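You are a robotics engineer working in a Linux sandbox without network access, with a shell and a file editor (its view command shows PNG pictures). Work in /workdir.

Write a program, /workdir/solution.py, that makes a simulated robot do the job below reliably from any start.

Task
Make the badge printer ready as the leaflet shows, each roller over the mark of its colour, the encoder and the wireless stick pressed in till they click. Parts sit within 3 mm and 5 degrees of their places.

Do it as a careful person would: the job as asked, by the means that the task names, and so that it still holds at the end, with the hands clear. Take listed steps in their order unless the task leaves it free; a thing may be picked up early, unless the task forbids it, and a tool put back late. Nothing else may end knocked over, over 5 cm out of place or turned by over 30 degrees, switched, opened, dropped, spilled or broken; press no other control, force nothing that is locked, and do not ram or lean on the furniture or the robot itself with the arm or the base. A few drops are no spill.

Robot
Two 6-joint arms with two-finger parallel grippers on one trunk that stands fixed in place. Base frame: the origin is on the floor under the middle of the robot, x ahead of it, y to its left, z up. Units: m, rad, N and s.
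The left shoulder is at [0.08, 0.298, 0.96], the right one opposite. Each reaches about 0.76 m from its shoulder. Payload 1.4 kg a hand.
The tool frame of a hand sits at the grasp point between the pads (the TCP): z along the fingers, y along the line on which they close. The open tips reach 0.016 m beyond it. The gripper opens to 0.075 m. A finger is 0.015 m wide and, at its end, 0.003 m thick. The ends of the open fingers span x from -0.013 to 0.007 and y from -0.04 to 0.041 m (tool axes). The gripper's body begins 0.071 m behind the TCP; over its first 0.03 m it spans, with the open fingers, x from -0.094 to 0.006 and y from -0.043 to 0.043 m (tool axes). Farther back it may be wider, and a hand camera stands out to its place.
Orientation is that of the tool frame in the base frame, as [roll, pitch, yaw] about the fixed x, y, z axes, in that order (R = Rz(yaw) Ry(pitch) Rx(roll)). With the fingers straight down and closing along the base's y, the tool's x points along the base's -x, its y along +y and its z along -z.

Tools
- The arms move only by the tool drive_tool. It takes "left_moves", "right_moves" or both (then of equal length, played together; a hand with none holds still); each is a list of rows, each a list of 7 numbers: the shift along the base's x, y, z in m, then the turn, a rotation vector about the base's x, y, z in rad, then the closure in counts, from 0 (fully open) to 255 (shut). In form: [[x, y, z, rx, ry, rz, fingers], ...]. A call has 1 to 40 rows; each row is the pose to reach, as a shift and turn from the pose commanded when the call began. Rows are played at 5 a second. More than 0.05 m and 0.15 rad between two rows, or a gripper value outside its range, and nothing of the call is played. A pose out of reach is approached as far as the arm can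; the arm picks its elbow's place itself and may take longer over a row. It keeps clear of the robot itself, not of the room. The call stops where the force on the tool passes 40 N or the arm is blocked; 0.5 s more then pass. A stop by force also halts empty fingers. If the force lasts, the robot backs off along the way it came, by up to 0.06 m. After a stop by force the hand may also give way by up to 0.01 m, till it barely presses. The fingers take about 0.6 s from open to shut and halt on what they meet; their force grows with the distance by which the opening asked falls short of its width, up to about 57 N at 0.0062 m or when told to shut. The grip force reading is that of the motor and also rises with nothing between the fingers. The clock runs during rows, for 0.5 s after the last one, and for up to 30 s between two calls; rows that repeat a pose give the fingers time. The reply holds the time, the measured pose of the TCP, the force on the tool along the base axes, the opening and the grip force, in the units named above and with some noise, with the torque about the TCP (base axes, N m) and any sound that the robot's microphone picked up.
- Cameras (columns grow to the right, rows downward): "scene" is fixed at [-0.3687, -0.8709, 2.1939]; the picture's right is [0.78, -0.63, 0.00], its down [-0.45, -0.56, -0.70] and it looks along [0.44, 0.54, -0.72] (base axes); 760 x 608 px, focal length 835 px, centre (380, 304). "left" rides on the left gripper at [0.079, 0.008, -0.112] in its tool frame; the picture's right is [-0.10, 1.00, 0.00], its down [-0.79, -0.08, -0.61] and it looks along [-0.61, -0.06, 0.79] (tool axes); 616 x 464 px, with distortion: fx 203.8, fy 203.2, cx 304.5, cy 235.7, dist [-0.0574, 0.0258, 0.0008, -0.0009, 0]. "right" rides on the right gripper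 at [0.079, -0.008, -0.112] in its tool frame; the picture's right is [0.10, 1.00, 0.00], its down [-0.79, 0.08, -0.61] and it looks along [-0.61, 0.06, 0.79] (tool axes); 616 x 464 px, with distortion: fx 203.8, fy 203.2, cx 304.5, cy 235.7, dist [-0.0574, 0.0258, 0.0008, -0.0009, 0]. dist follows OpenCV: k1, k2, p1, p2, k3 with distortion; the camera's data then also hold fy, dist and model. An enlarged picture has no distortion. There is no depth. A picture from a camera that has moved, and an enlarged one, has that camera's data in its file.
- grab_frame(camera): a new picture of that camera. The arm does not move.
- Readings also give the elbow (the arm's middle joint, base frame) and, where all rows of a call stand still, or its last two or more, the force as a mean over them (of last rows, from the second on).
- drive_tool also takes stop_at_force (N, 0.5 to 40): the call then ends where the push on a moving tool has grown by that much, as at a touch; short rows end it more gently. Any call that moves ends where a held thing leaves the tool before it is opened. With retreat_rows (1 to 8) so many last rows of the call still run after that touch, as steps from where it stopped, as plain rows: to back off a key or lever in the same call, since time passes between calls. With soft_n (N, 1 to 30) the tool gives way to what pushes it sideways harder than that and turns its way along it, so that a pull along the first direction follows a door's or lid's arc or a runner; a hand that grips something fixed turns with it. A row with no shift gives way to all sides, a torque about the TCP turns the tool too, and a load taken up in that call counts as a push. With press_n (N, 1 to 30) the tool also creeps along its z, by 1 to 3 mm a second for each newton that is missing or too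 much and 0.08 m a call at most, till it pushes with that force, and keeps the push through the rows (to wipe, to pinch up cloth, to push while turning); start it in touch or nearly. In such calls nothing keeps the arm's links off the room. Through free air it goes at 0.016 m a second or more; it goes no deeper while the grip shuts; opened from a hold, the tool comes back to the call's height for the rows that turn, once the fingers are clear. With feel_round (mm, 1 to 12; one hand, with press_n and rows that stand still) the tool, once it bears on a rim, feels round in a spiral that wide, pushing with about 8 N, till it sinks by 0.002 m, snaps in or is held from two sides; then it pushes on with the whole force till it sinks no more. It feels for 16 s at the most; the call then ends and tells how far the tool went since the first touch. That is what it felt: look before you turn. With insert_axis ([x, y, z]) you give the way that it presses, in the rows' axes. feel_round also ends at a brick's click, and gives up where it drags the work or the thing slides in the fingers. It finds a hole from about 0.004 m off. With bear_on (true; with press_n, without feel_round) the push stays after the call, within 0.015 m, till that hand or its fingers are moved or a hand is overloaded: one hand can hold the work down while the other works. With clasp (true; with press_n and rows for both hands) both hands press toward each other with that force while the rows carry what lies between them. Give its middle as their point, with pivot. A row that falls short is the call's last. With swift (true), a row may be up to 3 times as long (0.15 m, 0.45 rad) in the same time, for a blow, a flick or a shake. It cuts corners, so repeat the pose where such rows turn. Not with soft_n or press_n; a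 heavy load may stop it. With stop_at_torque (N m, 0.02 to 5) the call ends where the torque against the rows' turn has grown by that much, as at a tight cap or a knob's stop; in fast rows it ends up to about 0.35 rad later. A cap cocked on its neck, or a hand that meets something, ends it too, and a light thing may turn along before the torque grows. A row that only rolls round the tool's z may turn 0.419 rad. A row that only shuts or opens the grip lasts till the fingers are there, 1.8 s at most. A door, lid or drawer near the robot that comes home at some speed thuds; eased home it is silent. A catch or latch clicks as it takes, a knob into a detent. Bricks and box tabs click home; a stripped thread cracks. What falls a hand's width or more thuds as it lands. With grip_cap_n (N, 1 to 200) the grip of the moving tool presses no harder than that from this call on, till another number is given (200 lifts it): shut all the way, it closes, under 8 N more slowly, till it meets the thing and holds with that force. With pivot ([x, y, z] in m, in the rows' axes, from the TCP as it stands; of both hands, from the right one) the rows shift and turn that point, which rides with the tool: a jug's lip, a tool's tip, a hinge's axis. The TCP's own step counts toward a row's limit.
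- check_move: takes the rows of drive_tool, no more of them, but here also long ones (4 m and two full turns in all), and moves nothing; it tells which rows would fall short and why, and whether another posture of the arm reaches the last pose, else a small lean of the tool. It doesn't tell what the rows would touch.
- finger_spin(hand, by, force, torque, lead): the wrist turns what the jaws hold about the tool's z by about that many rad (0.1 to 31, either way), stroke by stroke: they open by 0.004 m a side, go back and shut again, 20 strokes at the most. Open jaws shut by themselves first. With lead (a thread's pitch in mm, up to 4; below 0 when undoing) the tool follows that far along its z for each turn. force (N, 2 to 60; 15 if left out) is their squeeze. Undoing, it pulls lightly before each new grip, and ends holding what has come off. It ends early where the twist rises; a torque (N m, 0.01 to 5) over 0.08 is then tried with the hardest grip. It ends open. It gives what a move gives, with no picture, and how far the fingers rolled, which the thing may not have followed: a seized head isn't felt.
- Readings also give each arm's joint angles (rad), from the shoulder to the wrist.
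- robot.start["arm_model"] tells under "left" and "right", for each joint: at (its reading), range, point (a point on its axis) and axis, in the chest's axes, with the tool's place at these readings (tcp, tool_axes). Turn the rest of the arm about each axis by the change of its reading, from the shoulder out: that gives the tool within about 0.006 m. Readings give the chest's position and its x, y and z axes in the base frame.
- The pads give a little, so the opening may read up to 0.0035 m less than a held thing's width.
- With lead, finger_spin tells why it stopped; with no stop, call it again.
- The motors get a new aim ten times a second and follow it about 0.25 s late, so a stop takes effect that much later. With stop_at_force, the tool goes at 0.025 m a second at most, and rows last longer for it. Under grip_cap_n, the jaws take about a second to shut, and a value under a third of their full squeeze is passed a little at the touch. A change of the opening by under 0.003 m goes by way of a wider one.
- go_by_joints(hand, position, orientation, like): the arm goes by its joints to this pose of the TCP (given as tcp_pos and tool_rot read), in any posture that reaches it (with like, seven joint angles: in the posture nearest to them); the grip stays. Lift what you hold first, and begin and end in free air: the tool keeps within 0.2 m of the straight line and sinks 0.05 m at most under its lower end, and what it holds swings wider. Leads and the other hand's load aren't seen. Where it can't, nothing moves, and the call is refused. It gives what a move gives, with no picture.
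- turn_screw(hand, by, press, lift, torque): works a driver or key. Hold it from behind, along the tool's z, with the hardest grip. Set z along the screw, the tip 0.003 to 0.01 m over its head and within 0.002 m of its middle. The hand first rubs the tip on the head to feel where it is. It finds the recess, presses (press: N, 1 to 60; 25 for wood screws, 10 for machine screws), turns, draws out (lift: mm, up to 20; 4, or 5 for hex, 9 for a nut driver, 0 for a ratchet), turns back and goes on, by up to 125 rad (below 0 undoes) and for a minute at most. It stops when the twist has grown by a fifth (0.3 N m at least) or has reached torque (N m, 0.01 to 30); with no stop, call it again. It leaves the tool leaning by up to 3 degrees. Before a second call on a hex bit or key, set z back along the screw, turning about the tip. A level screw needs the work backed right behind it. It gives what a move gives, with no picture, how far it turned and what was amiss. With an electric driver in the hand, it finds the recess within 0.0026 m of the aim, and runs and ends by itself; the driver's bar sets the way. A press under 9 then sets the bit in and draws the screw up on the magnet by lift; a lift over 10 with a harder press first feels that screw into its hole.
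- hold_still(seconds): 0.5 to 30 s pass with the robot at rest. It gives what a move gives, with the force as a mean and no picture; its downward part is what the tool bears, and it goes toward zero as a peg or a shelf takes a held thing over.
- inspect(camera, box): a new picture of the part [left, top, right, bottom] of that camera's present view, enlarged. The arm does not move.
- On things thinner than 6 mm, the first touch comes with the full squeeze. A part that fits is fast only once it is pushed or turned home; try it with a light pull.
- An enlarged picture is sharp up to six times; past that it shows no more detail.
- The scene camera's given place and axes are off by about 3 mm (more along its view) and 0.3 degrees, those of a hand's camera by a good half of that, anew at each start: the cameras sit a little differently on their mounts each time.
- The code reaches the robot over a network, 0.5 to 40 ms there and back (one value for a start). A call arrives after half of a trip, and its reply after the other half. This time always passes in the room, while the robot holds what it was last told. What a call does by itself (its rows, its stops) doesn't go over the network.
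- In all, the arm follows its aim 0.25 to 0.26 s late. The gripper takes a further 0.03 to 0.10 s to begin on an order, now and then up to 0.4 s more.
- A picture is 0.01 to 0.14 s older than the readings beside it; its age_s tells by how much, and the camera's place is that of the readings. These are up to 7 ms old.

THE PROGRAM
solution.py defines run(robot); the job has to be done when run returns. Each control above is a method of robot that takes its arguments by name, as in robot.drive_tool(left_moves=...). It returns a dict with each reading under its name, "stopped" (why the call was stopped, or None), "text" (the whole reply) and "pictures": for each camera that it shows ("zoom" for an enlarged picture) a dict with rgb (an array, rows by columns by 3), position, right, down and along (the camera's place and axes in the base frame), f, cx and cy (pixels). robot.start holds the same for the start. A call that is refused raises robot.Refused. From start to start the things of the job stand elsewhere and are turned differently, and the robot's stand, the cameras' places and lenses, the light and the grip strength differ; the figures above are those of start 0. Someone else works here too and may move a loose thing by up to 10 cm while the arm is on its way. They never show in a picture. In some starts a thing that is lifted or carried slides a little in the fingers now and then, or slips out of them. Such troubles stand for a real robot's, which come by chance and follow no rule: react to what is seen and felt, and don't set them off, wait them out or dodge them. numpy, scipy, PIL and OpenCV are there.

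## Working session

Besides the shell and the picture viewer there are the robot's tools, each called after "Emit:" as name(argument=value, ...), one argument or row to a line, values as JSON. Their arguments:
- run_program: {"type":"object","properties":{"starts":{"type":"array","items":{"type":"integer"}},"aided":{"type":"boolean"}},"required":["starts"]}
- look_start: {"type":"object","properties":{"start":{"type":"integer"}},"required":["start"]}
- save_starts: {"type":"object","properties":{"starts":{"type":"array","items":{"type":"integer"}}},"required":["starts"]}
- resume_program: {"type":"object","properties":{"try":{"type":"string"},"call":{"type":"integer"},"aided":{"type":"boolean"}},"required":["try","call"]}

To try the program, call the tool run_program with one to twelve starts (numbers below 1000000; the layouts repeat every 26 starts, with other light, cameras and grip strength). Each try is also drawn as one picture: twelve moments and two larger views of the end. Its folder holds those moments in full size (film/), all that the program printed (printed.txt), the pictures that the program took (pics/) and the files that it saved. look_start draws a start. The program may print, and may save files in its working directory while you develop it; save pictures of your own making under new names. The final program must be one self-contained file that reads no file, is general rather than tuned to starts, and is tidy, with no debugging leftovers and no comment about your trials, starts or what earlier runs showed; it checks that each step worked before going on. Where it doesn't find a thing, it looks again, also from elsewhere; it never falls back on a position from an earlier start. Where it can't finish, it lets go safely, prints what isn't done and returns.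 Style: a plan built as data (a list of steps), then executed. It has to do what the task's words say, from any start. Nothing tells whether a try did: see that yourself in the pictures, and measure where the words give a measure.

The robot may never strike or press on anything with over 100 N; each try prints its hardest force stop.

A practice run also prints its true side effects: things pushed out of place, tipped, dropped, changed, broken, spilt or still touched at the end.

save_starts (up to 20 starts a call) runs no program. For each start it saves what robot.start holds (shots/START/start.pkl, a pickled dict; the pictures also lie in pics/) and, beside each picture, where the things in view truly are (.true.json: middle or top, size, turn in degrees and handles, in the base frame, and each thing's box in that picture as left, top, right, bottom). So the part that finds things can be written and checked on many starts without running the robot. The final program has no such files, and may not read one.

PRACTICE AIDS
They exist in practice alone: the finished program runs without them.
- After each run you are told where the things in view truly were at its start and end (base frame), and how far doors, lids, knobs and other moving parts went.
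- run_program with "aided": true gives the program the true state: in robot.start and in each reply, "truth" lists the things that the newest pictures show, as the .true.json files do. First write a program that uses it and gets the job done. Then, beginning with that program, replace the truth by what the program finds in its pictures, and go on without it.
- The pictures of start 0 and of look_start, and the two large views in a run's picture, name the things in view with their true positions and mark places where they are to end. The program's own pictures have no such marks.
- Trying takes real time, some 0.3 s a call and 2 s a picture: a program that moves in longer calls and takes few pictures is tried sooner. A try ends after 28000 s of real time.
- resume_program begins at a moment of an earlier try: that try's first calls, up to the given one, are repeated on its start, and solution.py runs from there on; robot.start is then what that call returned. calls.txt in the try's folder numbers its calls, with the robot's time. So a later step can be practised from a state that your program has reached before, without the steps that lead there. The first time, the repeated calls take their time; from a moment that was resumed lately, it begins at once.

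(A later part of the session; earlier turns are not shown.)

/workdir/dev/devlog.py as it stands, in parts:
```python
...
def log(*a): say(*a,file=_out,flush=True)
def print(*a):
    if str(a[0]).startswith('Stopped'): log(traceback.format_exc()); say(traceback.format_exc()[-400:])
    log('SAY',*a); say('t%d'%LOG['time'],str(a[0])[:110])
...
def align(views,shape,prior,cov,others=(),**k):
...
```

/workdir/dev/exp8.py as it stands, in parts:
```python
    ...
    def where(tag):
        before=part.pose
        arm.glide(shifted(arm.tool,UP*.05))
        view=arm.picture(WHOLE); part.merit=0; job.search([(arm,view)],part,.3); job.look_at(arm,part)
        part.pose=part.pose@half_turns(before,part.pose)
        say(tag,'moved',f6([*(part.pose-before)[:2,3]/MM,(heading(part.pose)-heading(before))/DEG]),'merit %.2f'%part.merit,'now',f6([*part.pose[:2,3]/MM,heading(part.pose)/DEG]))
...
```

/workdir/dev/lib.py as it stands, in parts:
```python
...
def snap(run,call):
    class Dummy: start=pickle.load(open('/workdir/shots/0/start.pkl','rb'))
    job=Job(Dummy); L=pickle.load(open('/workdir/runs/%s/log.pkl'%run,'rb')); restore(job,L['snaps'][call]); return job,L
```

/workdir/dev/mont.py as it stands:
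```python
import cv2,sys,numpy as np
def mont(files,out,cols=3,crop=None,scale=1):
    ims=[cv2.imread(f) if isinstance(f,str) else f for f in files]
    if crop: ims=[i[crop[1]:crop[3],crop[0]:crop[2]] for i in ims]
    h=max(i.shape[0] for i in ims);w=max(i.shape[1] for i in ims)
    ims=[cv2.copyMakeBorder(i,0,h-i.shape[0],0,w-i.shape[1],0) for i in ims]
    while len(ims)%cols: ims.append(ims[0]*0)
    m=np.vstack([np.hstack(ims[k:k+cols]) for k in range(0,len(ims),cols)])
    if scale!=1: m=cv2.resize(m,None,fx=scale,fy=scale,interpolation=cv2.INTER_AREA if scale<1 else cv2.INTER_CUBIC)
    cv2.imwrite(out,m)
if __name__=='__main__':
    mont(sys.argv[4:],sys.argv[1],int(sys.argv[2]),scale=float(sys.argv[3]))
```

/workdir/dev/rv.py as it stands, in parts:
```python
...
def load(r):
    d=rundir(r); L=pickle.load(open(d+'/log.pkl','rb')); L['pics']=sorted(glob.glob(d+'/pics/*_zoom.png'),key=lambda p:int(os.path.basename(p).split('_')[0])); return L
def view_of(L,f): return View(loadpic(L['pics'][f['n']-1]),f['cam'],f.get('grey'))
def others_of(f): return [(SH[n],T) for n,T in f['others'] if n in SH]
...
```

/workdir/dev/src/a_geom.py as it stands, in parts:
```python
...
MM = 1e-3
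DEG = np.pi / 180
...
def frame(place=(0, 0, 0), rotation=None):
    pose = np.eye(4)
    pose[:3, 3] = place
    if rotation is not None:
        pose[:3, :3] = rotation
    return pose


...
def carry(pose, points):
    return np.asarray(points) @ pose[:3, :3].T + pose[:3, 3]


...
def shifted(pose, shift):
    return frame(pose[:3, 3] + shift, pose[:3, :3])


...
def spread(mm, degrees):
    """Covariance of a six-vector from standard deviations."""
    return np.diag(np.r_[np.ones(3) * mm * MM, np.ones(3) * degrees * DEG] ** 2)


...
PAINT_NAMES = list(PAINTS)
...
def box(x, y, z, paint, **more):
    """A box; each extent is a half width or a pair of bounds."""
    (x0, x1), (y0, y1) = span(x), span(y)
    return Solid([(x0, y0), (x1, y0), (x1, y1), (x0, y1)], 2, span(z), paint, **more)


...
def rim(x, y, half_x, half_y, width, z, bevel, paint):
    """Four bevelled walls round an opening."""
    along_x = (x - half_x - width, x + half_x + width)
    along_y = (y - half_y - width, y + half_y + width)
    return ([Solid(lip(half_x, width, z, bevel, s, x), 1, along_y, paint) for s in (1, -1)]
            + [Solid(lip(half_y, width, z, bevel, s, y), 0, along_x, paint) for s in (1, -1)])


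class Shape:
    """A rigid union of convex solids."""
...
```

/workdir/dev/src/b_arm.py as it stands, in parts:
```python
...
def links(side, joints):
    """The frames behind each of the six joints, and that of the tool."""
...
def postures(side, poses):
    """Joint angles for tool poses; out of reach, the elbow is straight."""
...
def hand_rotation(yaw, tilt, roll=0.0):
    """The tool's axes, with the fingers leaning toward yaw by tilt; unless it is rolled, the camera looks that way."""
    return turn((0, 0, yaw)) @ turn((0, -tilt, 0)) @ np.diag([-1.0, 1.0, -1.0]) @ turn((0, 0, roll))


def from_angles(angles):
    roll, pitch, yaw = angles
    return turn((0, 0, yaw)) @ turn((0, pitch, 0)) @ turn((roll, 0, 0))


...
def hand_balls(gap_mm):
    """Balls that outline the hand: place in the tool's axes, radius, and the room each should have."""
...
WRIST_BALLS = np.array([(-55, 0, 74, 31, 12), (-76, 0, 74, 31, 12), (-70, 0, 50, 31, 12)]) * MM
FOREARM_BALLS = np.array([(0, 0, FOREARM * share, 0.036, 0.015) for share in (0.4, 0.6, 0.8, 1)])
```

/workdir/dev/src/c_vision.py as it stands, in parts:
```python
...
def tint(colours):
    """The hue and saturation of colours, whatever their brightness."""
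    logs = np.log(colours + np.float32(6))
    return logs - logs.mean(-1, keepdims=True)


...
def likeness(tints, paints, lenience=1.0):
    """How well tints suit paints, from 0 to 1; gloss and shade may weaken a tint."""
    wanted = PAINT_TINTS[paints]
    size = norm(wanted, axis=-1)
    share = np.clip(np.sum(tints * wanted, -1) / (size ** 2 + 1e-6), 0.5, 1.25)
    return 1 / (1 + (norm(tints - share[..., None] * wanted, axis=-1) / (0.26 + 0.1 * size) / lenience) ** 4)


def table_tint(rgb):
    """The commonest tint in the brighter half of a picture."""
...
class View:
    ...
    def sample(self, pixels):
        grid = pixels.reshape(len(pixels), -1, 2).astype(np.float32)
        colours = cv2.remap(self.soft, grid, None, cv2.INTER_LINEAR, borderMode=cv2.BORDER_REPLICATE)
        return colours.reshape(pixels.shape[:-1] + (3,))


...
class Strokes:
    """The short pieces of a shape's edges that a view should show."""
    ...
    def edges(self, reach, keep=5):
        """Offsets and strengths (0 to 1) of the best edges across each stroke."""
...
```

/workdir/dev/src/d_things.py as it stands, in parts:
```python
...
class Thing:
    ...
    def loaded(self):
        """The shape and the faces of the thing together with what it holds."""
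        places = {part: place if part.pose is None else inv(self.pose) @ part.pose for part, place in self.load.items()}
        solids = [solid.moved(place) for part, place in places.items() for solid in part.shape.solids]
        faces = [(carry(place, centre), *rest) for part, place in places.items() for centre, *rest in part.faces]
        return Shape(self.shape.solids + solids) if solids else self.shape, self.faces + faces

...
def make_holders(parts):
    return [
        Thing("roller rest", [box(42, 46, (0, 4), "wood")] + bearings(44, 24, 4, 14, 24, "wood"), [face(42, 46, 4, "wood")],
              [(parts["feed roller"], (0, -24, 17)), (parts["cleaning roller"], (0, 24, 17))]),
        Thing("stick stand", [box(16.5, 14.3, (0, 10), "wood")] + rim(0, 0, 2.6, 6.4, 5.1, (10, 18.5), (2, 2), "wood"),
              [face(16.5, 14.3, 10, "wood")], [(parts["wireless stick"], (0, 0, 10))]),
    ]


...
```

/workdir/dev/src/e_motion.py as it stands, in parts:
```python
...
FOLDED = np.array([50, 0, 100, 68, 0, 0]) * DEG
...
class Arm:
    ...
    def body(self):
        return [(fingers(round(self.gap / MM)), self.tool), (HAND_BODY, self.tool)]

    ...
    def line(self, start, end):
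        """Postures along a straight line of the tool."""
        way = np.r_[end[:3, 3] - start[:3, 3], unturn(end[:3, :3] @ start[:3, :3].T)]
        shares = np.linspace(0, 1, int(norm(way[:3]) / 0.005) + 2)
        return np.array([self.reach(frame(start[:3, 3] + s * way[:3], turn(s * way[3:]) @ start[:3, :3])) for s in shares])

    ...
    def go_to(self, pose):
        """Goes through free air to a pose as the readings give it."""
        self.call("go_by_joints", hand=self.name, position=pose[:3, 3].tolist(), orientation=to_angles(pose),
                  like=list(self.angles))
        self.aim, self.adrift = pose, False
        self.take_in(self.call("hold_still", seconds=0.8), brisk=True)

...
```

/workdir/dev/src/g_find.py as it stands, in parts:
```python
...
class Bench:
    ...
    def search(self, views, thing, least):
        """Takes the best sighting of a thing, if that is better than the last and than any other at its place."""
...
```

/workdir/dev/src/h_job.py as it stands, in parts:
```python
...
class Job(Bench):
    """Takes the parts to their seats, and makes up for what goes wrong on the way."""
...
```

```bash
cd /workdir/dev; cat > t108.py <<'EOF'
from rv import *
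L=load('046_start108'); job,_=snap('046_start108',344)
stand=job.holders[1]; shape=stand.loaded()[0]
ims=[]
for n in (127,133):
    f=[f for f in L['fits'] if f['n']==n and f['name']=='stick stand'][-1]; v=view_of(L,f)
    print('grey',v.grey,'table tint now',table_tint(v.rgb))
    s=Strokes(v,shape,f['pose'],others_of(f)); pl,st=s.edges(4,4)
    seen=(st*np.exp(-.5*(pl/.8)**2)).sum(1)
    k=2
    im=cv2.resize(np.clip(v.rgb[...,::-1]*1.6,0,255).astype(np.uint8),None,fx=k,fy=k)
    for p,t,l,q in zip(s.at,s.tangent,s.length,seen):
        cv2.line(im,tuple(int(x) for x in (p-t*l*.3+.25)*16*k),tuple(int(x) for x in (p+t*l*.3+.25)*16*k),(0,int(255*min(q,1)),int(255*(1-min(q,1)))),1,cv2.LINE_AA,4)
    c=(s.at.mean(0)*k).astype(int); h=330 if n==127 else 120
    ims.append(cv2.resize(im[max(c[1]-h,0):c[1]+h,max(c[0]-h,0):c[0]+h],(660,660)))
    if n==127:
        for i in range(0,len(seen),4):
            a=v.sample(np.array([[s.at[i]+3*s.normal[i],s.at[i]-3*s.normal[i]]]))[0]
            print(s.at[i].round(),[PAINT_NAMES[p] for p in s.paints[:,i]],s.known[:,i],a.round(),'like',likeness(tint(a)-v.grey,s.paints[:,i]),'pl',pl[i,0].round(1),'st',st[i,0].round(2),'step',s.step[i])
cv2.imwrite('ov.png',np.hstack(ims))
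EOF
python t108.py | tr -d '\n' | sed 's/\] *\[\([0-9]*\. *[0-9]*\.\] \[\x27\)/]\n[\1/g' | cut -c1-220
```

```text
grey [ 0.08  0.02 -0.1 ] table tint now [ 0.1   0.03 -0.13]
[228. 119.] ['table', 'wood'] [False  True] [[59. 52. 42.] [59. 41. 22.]] like [0.98 1.  ] pl -1.3 st 0.71 step [0.32 0.43 0.52]
[365.  95.] ['table', 'wood'] [False  True] [[58. 53. 42.] [46. 38. 26.]] like [0.99 1.  ] pl 0.2 st 0.78 step [0.32 0.43 0.52]
[307. 102.] ['table', 'wood'] [False  True] [[52. 47. 37.] [45. 37. 26.]] like [0.97 1.  ] pl -3.9 st 0.7 step [0.32 0.43 0.52]
[249. 109.] ['table', 'wood'] [False  True] [[55. 49. 39.] [48. 40. 29.]] like [0.98 1.  ] pl -4.0 st 0.76 step [0.32 0.43 0.52]
[234. 177.] ['table', 'wood'] [False  True] [[49. 42. 33.] [79. 53. 24.]] like [0.94 1.  ] pl 0.3 st 0.29 step [0.01 0.16 0.3 ]
[245. 226.] ['table', 'wood'] [False  True] [[45. 38. 29.] [73. 51. 24.]] like [0.89 1.  ] pl -0.1 st 0.3 step [0.01 0.16 0.3 ]
[256. 277.] ['table', 'wood'] [False  True] [[49. 44. 35.] [69. 49. 26.]] like [0.99 1.  ] pl -1.2 st 0.42 step [0.01 0.16 0.3 ]
[384. 264.] ['table', 'wood'] [False  True] [[74. 68. 57.] [72. 52. 32.]] like [1. 1.] pl -0.2 st 0.85 step [0.01 0.16 0.3 ]
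[381. 211.] ['table', 'wood'] [False  True] [[42. 37. 29.] [45. 31. 16.]] like [0.98 1.  ] pl -1.7 st 0.9 step [0.01 0.16 0.3 ]
[378. 160.] ['table', 'wood'] [False  True] [[26. 22. 15.] [64. 44. 22.]] like [0.82 1.  ] pl 0.8 st 0.31 step [0.01 0.16 0.3 ]
[353. 129.] ['wood', 'wood'] [ True  True] [[74. 52. 27.] [83. 58. 31.]] like [1. 1.] pl 4.1 st 0.91 step [-0.38 -0.28 -0.19]
[294. 136.] ['wood', 'wood'] [ True  True] [[65. 44. 20.] [83. 59. 32.]] like [1. 1.] pl 3.5 st 0.9 step [-0.38 -0.28 -0.19]
[235. 143.] ['wood', 'wood'] [ True  True] [[71. 48. 23.] [87. 62. 33.]] like [1. 1.] pl 2.5 st 0.85 step [-0.38 -0.28 -0.19]
[257. 183.] ['wood', 'wood'] [ True  True] [[54. 33. 11.] [60. 39. 16.]] like [0.78 0.99] pl 1.2 st 0.53 step [-0.38 -0.28 -0.19]
[314. 177.] ['wood', 'wood'] [ True  True] [[53. 33. 11.] [57. 36. 14.]] like [0.87 0.95] pl 0.4 st 0.48 step [-0.38 -0.28 -0.19]
[257. 212.] ['wood', 'wood'] [ True  True] [[77. 52. 28.] [64. 42. 17.]] like [1.   0.99] pl 0.6 st 0.85 step [0.38 0.28 0.19]
[315. 205.] ['wood', 'wood'] [ True  True] [[67. 44. 21.] [63. 41. 17.]] like [1.   0.98] pl 0.2 st 0.68 step [0.38 0.28 0.19]
[274. 224.] ['wood', 'wood'] [ True  True] [[62. 40. 20.] [68. 45. 22.]] like [1. 1.] pl 4.1 st 0.73 step [-0.1  -0.07 -0.05]
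[332. 217.] ['wood', 'wood'] [ True  True] [[55. 36. 18.] [62. 41. 19.]] like [1. 1.] pl 3.8 st 0.48 step [-0.1  -0.07 -0.05]
[318. 221.] ['orange', 'wood'] [ True  True] [[42. 23.  8.] [61. 38. 19.]] like [1. 1.] pl 1.8 st 0.91 step [-0.12 -0.26 -0.33]
[251. 219.] ['wood', 'wood'] [ True  True] [[72. 49. 22.] [76. 51. 26.]] like [1. 1.] pl -0.6 st 0.8 step [0. 0. 0.]
[367. 206.] ['wood', 'wood'] [ True  True] [[72. 48. 25.] [29. 18.  4.]] like [1.   0.73] pl -0.1 st 0.95 step [0. 0. 0.]
[371. 259.] ['wood', 'wood'] [ True  True] [[46. 32. 13.] [59. 41. 19.]] like [1. 1.] pl 0.1 st 0.88 step [0. 0. 0.]
[366. 192.] ['wood', 'wood'] [ True  True] [[63. 42. 18.] [29. 18.  5.]] like [0.99 0.95] pl 4.0 st 0.13 step [-0.38 -0.28 -0.19]
[254. 233.] ['wood', 'wood'] [ True  True] [[67. 44. 20.] [72. 49. 25.]] like [1. 1.] pl -0.5 st 0.76 step [0. 0. 0.]
[269. 182.] ['wood', 'wood'] [ True  True] [[59. 38. 15.] [54. 34. 11.]] like [0.98 0.82] pl -0.2 st 0.48 step [0.38 0.28 0.19]
[258. 212.] ['wood', 'wood'] [ True  True] [[77. 52. 28.] [64. 42. 18.]] like [1.   0.99] pl 0.7 st 0.86 step [0.38 0.28 0.19]
[268. 293.] ['table', 'orange'] [False  True] [[52. 45. 36.] [93. 44. 11.]] like [0.97 1.  ] pl -0.2 st 0.08 step [0.2  0.46 0.66]
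[360. 275.] ['orange', 'table'] [ True False] [[73. 40. 19.] [68. 61. 51.]] like [0.99 1.  ] pl 1.4 st 0.95 step [-0.2  -0.46 -0.66]
[365. 336.] ['orange', 'table'] [ True False] [[78. 38. 10.] [70. 64. 54.]] like [1. 1.] pl 0.4 st 0.97 step [ 0.18 -0.21 -0.5 ]
[325. 225.] ['wood', 'orange'] [ True  True] [[49. 31. 14.] [76. 33.  6.]] like [1. 1.] pl 3.0 st 0.91 step [0.12 0.26 0.33]
[271. 345.] ['table', 'orange'] [False  True] [[ 55.  51.  43.] [104.  51.  14.]] like [1. 1.] pl -0.9 st 0.87 step [-0.18  0.21  0.5 ]
[335. 359.] ['table', 'orange'] [False  True] [[40. 36. 28.] [91. 42.  6.]] like [0.99 1.  ] pl 0.1 st 0.5 step [-0.18  0.21  0.5 ]grey [ 0.08  0.02 -0.1 ] table tint now [ 0.08  0.03 -0.11]
```

View /workdir/dev/ov.png

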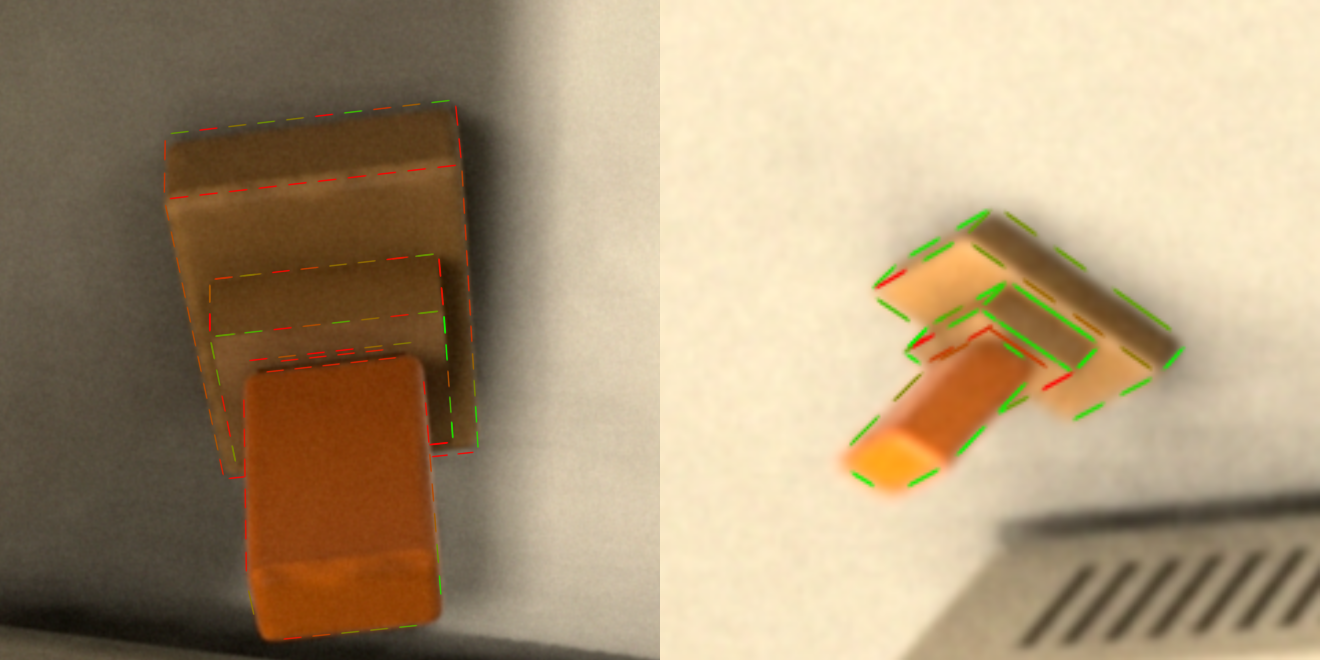

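```bash
cd /workdir/dev; cat > hovq.py <<'EOF'
import re,glob,collections,numpy as np
Q=collections.defaultdict(list)
for d in sorted(glob.glob('/workdir/runs/04[2346]_*')):
    try: lines=open(d+'/log.txt',errors='ignore').read().split('\n')
    except: continue
    for i,l in enumerate(lines):
        m=re.match(r'PLAN (.*?) (left|right) ',l)
        if m:
            pics=collections.OrderedDict()
            for k in lines[i+1:i+25]:
                if k.startswith('  fingers') or k.startswith('SAY'): break
                p=re.match(r'    pic(\d+) (.*?) q([\d.]+) n(\d+)',k)
                if p: pics.setdefault((int(p[1]),p[2]),[]).append(float(p[3]))
            if pics:
                (n,name),q=list(pics.items())[0]; Q[name].append(max(q))
for k,v in Q.items(): print('%-16s n%3d'%(k,len(v)),np.round(np.percentile(v,[0,5,10,25,50,90]),2))
EOF
python hovq.py; grep -al "out of reach" ../runs/*/log.txt | head; cat > miss.py <<'EOF'
import pickle,glob,numpy as np
for d in sorted(glob.glob('/workdir/runs/0[34]*')):
    try: L=pickle.load(open(d+'/log.pkl','rb'))
    except: continue
    m=[(np.degrees(np.abs(x['got']-x['want'])).max(),x['pace']) for x in L.get('moves',[])]
    big=[(round(a,1),p) for a,p in m if a>3]
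    if big: print(d[-14:],len(big),big[:6])
EOF
python miss.py
```

```text
card stack       n 72 [0.02 0.25 0.26 0.56 0.72 0.93]
card weight      n 37 [0.55 0.6  0.61 0.64 0.67 0.79]
hopper lid       n 31 [0.59 0.64 0.66 0.68 0.73 0.89]
catcher          n 63 [0.14 0.46 0.49 0.52 0.57 0.65]
stick stand      n 39 [0.27 0.28 0.3  0.34 0.48 0.57]
roller rest      n 63 [0.44 0.44 0.47 0.5  0.53 0.6 ]
encoder          n 32 [0.5  0.54 0.56 0.58 0.63 0.73]
ribbon cassette  n 35 [0.04 0.43 0.44 0.47 0.54 0.58]
hood             n 38 [0.56 0.59 0.6  0.66 0.74 0.82]
hopper           n 37 [0.41 0.6  0.65 0.67 0.7  0.78]
feed roller      n  9 [0.04 0.04 0.04 0.05 0.05 0.06]
ns/031_start23 4 [(np.float64(3.2), 0.008), (np.float64(3.0), 0.004), (np.float64(3.8), 0.008), (np.float64(3.1), 0.008)]
ns/036_start37 11 [(np.float64(3.5), 0.008), (np.float64(3.8), 0.005), (np.float64(3.7), 0.005), (np.float64(3.7), 0.005), (np.float64(5.2), 0.008), (np.float64(4.6), 0.005)]
s/039_start193 21 [(np.float64(3.5), 0.008), (np.float64(3.5), 0.005), (np.float64(3.9), 0.008), (np.float64(3.2), 0.005), (np.float64(3.3), 0.005), (np.float64(3.2), 0.005)]
ns/043_start83 2 [(np.float64(3.8), 0.028), (np.float64(3.1), 0.008)]
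ns/043_start90 10 [(np.float64(4.2), 0.008), (np.float64(4.3), 0.005), (np.float64(4.1), 0.005), (np.float64(4.4), 0.005), (np.float64(4.7), 0.005), (np.float64(8.2), 0.008)]
ns/044_start76 1 [(np.float64(3.6), 0.005)]
s/046_start102 1 [(np.float64(3.3), 0.005)]
s/046_start105 106 [(np.float64(8.5), 0.028), (np.float64(17.9), 0.008), (np.float64(16.5), 0.005), (np.float64(17.2), 0.005), (np.float64(16.8), 0.005), (np.float64(17.4), 0.005)]
s/046_start107 1 [(np.float64(4.9), 0.005)]
s/047_start105 2 [(np.float64(8.7), 0.028), (np.float64(17.6), 0.008)]
```

```bash
cd /workdir/dev; cat mk.sh; cat > probe_body.py <<'EOF'

import pickle,re
def run(robot):
    job=Job(robot); rng=np.random.default_rng(0); out=[]
    for arm in job.arms:
        other=[a for a in job.arms if a is not arm][0]
        F=FOLDED*(other.side,1,1,1,1,1); other.go_to(links(other.side,F)[-1])
        s=arm.side
        for yaw,tilt,roll in [(-30,40,0),(-30,15,0),(-10,60,0),(-20,45,60),(-20,45,-60),(20,50,0),(-60,30,0),(0,0,0)]:
            home=frame((0.45,s*0.1,0.92),hand_rotation(s*yaw*DEG,tilt*DEG,s*roll*DEG))
            try: arm.go_to(home)
            except Trouble as t: print(t); continue
            for k in range(14):
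                y=s*rng.uniform(-.12,.3); z=rng.uniform(.76,.95)
                rows=[[0,y-home[1,3],z-home[2,3],0,0,0,0]]+[[-0.008*i,y-home[1,3],z-home[2,3],0,0,0,0] for i in range(1,40)]
                r=robot.check_move(**{arm.name+'_moves':rows}); t=r['text']
                m=re.search(r'\(row (\d+): (.*?); short by ([\d.]+) m',t)
                if m:
                    i=int(m[1])-1; T=shifted(home,np.array(rows[i][:3])+(float(m[3]),0,0))
                    out.append((s,T,m[2],i,float(m[3])))
                else: out.append((s,shifted(home,rows[-1][:3]),'free',39,0))
    pickle.dump(out,open('body.pkl','wb')); print(len(out))
EOF
./mk.sh probe_body.py; cp ../start0/pics/000_scene.png sc.png
```

```text
#!/bin/bash
# usage: mk.sh extra.py...
cd /workdir/dev
python - "$@" <<'P'
import sys,glob,json
s=''.join(open(f).read() for f in sorted(glob.glob('src/*.py')))
for f in sys.argv[1:]:
    if f=='aided.py':
        L={int(k):{n:[*e['centre'][:2],e['yaw']] for n,e in v.items()} for k,v in json.load(open('layouts.json')).items()}
        L[4].update({'badge printer':[.58,.13,-90],'stick stand':L[4]['wireless stick']}); L[8]['badge printer']=[.53,.18,-90]
        s+='\nLAY='+repr(L)+'\n'
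    s+='\n'+open(f).read()
open('../solution.py','w').write(s); compile(s,'s','exec')
P
```

Emit:
run_program(
  starts=[0],
  aided=true,
)

```text
start 0: the program ran to its end; ended at 53 s after 260 calls; force stops 0; side effects: none; picture: runs/048_start0/film.png
truly, at the start (base frame, m): feed roller middle [0.331, 0.367, 0.757], turned -91.0 degrees; cleaning roller middle [0.332, 0.415, 0.757], turned -91.0 degrees; ribbon cassette middle [0.442, 0.677, 0.754], turned 147.0 degrees; printer hood middle [0.607, 0.552, 0.78], turned 86.0 degrees; card hopper middle [0.607, -0.008, 0.766], turned 177.0 degrees; blank card stack middle [0.481, -0.15, 0.75], turned 120.0 degrees; card weight middle [0.428, -0.275, 0.75], turned 68.0 degrees; hopper lid middle [0.355, 0.085, 0.751], turned -175.0 degrees; card catcher middle [0.635, -0.098, 0.754], turned 179.0 degrees; card encoder middle [0.418, 0.292, 0.75], turned -58.0 degrees; wireless stick middle [0.42, 0.22, 0.769], turned -63.0 degrees; roller rest middle [0.331, 0.391, 0.752], turned -91.0 degrees; stick stand middle [0.42, 0.22, 0.749], turned -63.0 degrees; badge printer middle [0.53, 0.23, 0.79], turned -90.0 degrees
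truly, at the end (base frame, m): feed roller middle [0.331, 0.367, 0.757], turned -91.0 degrees; cleaning roller middle [0.332, 0.415, 0.757], turned -91.0 degrees; ribbon cassette middle [0.442, 0.677, 0.754], turned 147.0 degrees; printer hood middle [0.607, 0.552, 0.78], turned 86.0 degrees; card hopper middle [0.607, -0.008, 0.766], turned 177.0 degrees; blank card stack middle [0.481, -0.15, 0.75], turned 120.0 degrees; card weight middle [0.428, -0.275, 0.75], turned 68.0 degrees; hopper lid middle [0.355, 0.085, 0.751], turned -175.0 degrees; card catcher middle [0.635, -0.098, 0.754], turned 179.0 degrees; card encoder middle [0.418, 0.292, 0.75], turned -58.0 degrees; wireless stick middle [0.42, 0.22, 0.769], turned -63.0 degrees; roller rest middle [0.331, 0.391, 0.752], turned -91.0 degrees; stick stand middle [0.42, 0.22, 0.749], turned -63.0 degrees; badge printer middle [0.53, 0.23, 0.79], turned -90.0 degrees
224
```

View /workdir/dev/sc.png

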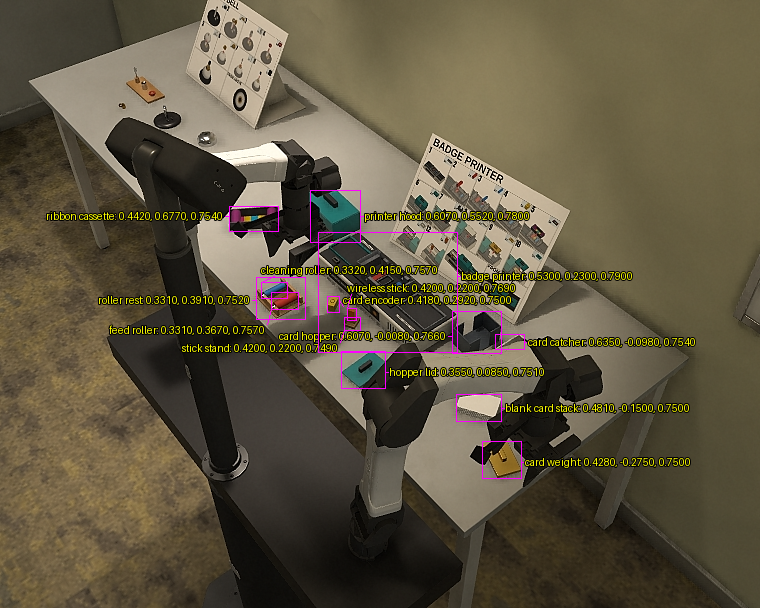

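```bash
cd /workdir/dev; cat > fitbody.py <<'EOF'
from lib import *
import collections
from scipy.optimize import minimize
D=pickle.load(open('../runs/048_start0/body.pkl','rb')); print(collections.Counter(d[2] for d in D))
def balls(s,T):
    fr=links(s,postures(s,T)); P={6:hand_balls(75),3:WRIST_BALLS,2:FOREARM_BALLS}
    return np.concatenate([np.c_[carry(fr[k],b[:,:3]),b[:,3],b[:,4],np.full(len(b),k)] for k,b in P.items()])
hit=[balls(d[0],d[1]) for d in D if 'body' in d[2] and d[3]>0]; free=[balls(d[0],d[1]) for d in D if 'body' not in d[2]]
def gaps(p,B):
    x,z0,z1=p; q=np.c_[B[:,0]-x,z0-B[:,2],B[:,2]-z1]
    return np.where(q.max(1)>0,norm(np.maximum(q,0),axis=1),q.max(1))-B[:,3]
def cost(p): return np.mean([abs(gaps(p,B).min()) for B in hit])+np.mean([max(-gaps(p,B).min(),0) for B in free])
r=min((minimize(cost,[.15,z0,z1],method='Nelder-Mead') for z0,z1 in [(.7,.9),(.8,.88),(.83,.92)]),key=lambda r:r.fun); print(r.x*1000,r.fun)
g=np.array([gaps(r.x,B).min() for B in hit])*1000; print(np.percentile(g,[0,5,25,50,75,95,100]))
for B,x in list(zip(hit,g))[::4]:
    i=gaps(r.x,B).argmin(); print(round(x,1),B[i,:4]*1000,int(B[i,5]),i)
print(np.percentile([gaps(r.x,B).min()*1000 for B in free],[0,5,25,50]))
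T=frame([0.3071, -0.0031, 0.8617],from_angles([-3.053, 0.853, 2.646])); print(gaps(r.x,balls(-1,T)).min())
EOF
python fitbody.py
```

```text
Counter({"the arm would meet the robot's body": 163, 'free': 36, 'joint 4 at its end (1 is at the shoulder)': 9, 'joint 6 at its end (1 is at the shoulder)': 9, 'joint 3 at its end (1 is at the shoulder)': 5, "the arm can't take that pose from this posture": 2})
[161.91 791.29 865.85] 0.012911353543316895
[-14.19 -13.12  -3.09   0.59  10.03  50.7   88.99]
-5.8 [172.09 211.56 848.67  16.  ] 6 297
-6.8 [171.09 304.14 803.79  16.  ] 6 297
-6.8 [171.09 -44.07 821.03  16.  ] 6 297
13.0 [174.4  133.75 869.46   0.  ] 6 23
1.7 [163.65  78.22 857.31   0.  ] 6 203
0.3 [162.16 -21.07 846.37   0.  ] 6 284
-3.0 [174.89 -65.08 856.28  16.  ] 6 297
45.5 [  0.89  81.76 927.39  16.  ] 6 297
50.1 [192.26 260.74 905.73   0.  ] 6 11
35.0 [177.26 208.01 897.3    0.  ] 6 11
0.6 [162.5  250.25 860.16   0.  ] 6 292
18.0 [179.5  337.65 869.56   0.  ] 6 292
-4.7 [157.24 177.22 860.96   0.  ] 6 222
-2.0 [117.92 258.6  879.83  16.  ] 6 298
-0.0 [177.87 234.24 795.99  16.  ] 6 298
-1.5 [160.45 237.27 863.32   0.  ] 6 143
19.5 [159.93 247.62 885.31   0.  ] 6 9
-1.1 [160.77 -52.35 863.65   0.  ] 6 127
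1.1 [163.   -48.23 857.63   0.  ] 6 284
45.6 [207.51 285.32 860.74   0.  ] 6 140
-5.8 [ 172.09 -152.59  828.48   16.  ] 6 298
7.0 [ 119.09 -296.01  888.85   16.  ] 6 297
25.6 [ 141.82 -265.84  891.42    0.  ] 6 8
9.2 [ 170.53 -170.67  869.05    0.  ] 6 222
-4.5 [ 173.44 -100.32  854.68   16.  ] 6 298
62.2 [ 126.82 -259.82  928.05    0.  ] 6 8
-9.5 [176.09 -65.52 895.12  42.  ] 6 301
-3.0 [ 174.89 -273.46  856.85   16.  ] 6 298
-13.1 [ 164.78 -292.28  862.86   16.  ] 6 298
-12.3 [149.59 -44.87 843.8    0.  ] 6 293
-3.2 [157.83  92.41 862.68   0.  ] 6 47
2.0 [ 179.92 -243.76  838.52   16.  ] 6 297
1.0 [178.92   0.68 855.04  16.  ] 6 297
-0.0 [177.87 -81.44 808.21  16.  ] 6 297
1.0 [178.87 -56.18 852.97  16.  ] 6 297
1.0 [178.87  -2.19 860.59  16.  ] 6 297
-14.2 [ 163.72 -337.97  855.81   16.  ] 6 298
-1.1 [160.8   66.64 862.26   0.  ] 6 46
46.1 [ 147.93 -185.69  911.96    0.  ] 6 8
1.8 [163.66 -84.31 863.82   0.  ] 6 92
1.1 [ 163.   -234.7   859.14    0.  ] 6 284
[-5.51 -4.47 18.69 36.94]
0.0032370713402444275
```

```bash
cd /workdir/dev; cat > fitstand.py <<'EOF'
from rv import *
S=[]
for d in sorted(glob.glob('/workdir/runs/04[346]_*')):
    r=os.path.basename(d)
    try: L=load(r)
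    except: continue
    fs=[f for f in L['fits'] if f['name']=='stick stand' and f['who']=='observe']
    seen=set(); k=0
    for f in fs:
        if f['n'] in seen: continue
        seen.add(f['n']); j=json.load(open(L['pics'][f['n']-1][:-4]+'.json'))
        res=j['f']/norm(f['cam'][:3,3]-f['pose'][:3,3])/1000
        if res>3 and k<2 and f['q']>.2: k+=1; S.append((r,view_of(L,f),f,res))
S=S[::2]; print(len(S),np.round([s[3] for s in S],1))
P0=dict(hx=16.5,hy=14.3,h=10,f=0,w=5.1,top=18.5,bx=2,bz=2,sz=9,st=38,sx=4.5,sy=9,sf=2,z=10)
def shape(p):
    stick=[box(p['sx'],p['sy'],(p['sz'],p['st']),'orange',fillet=p['sf']),box(2.25,6,(0,p['sz']),'steel')]
    return Shape([box(p['hx'],p['hy'],(0,p['h']),'wood',fillet=p['f'])]+rim(0,0,2.6,6.4,p['w'],(p['h'],p['top']),(p['bx'],p['bz']),'wood')+[s.moved(frame((0,0,p['z']*MM))) for s in stick])
def score(p,all=False):
    sh=shape(p); q=[align([v],sh,f['pose'],spread(1.,.4),others_of(f),rounds=2,guesses=300).quality for r,v,f,res in S]
    return np.array(q) if all else np.mean(q)
if __name__=='__main__':
    p=dict(P0); t=time.time(); best=score(p); print(best,time.time()-t,score(p,1))
    for step in (.5,.25):
        for k in 'f hx hy h w top sz st sx sy sf'.split():
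            for sg in (1,-1):
                moved=False
                while True:
                    q=dict(p); q[k]+=sg*step*(2 if k in('f','sf') else 1)
                    if q[k]<0: break
                    s=score(q)
                    if s>best+.002: p,best,moved=q,s,True
                    else: break
                if moved: break
        print(best,p,flush=True)
    print(score(p,1))
EOF
timeout 560 python fitstand.py
```

```text
29 [4.4 4.7 4.6 4.2 4.7 4.8 4.8 4.8 4.2 4.3 4.2 4.7 4.6 4.  4.7 3.8 4.8 4.7 4.5 4.8 3.8 4.7 4.7 4.4 4.6 4.2 4.2 4.7 4.8]
0.48622975006004526 0.5659623146057129 [0.41 0.52 0.56 0.39 0.48 0.57 0.57 0.5  0.38 0.47 0.34 0.54 0.6  0.4  0.58 0.51 0.52 0.54 0.49 0.57 0.47 0.54 0.5  0.4  0.56 0.39 0.28 0.52 0.53]
0.5314486824230242 {'hx': 16.5, 'hy': 14.3, 'h': 10, 'f': 1.0, 'w': 5.1, 'top': 18.5, 'bx': 2, 'bz': 2, 'sz': 9, 'st': 38, 'sx': 4.5, 'sy': 9, 'sf': 2, 'z': 10}
0.5367790046681622 {'hx': 16.5, 'hy': 14.3, 'h': 10, 'f': 1.0, 'w': 5.1, 'top': 18.5, 'bx': 2, 'bz': 2, 'sz': 9, 'st': 38, 'sx': 4.5, 'sy': 8.75, 'sf': 2, 'z': 10}
[0.41 0.62 0.54 0.45 0.57 0.64 0.64 0.53 0.38 0.5  0.34 0.67 0.71 0.39 0.67 0.53 0.59 0.63 0.6  0.69 0.46 0.59 0.57 0.37 0.52 0.39 0.32 0.6  0.63]
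```

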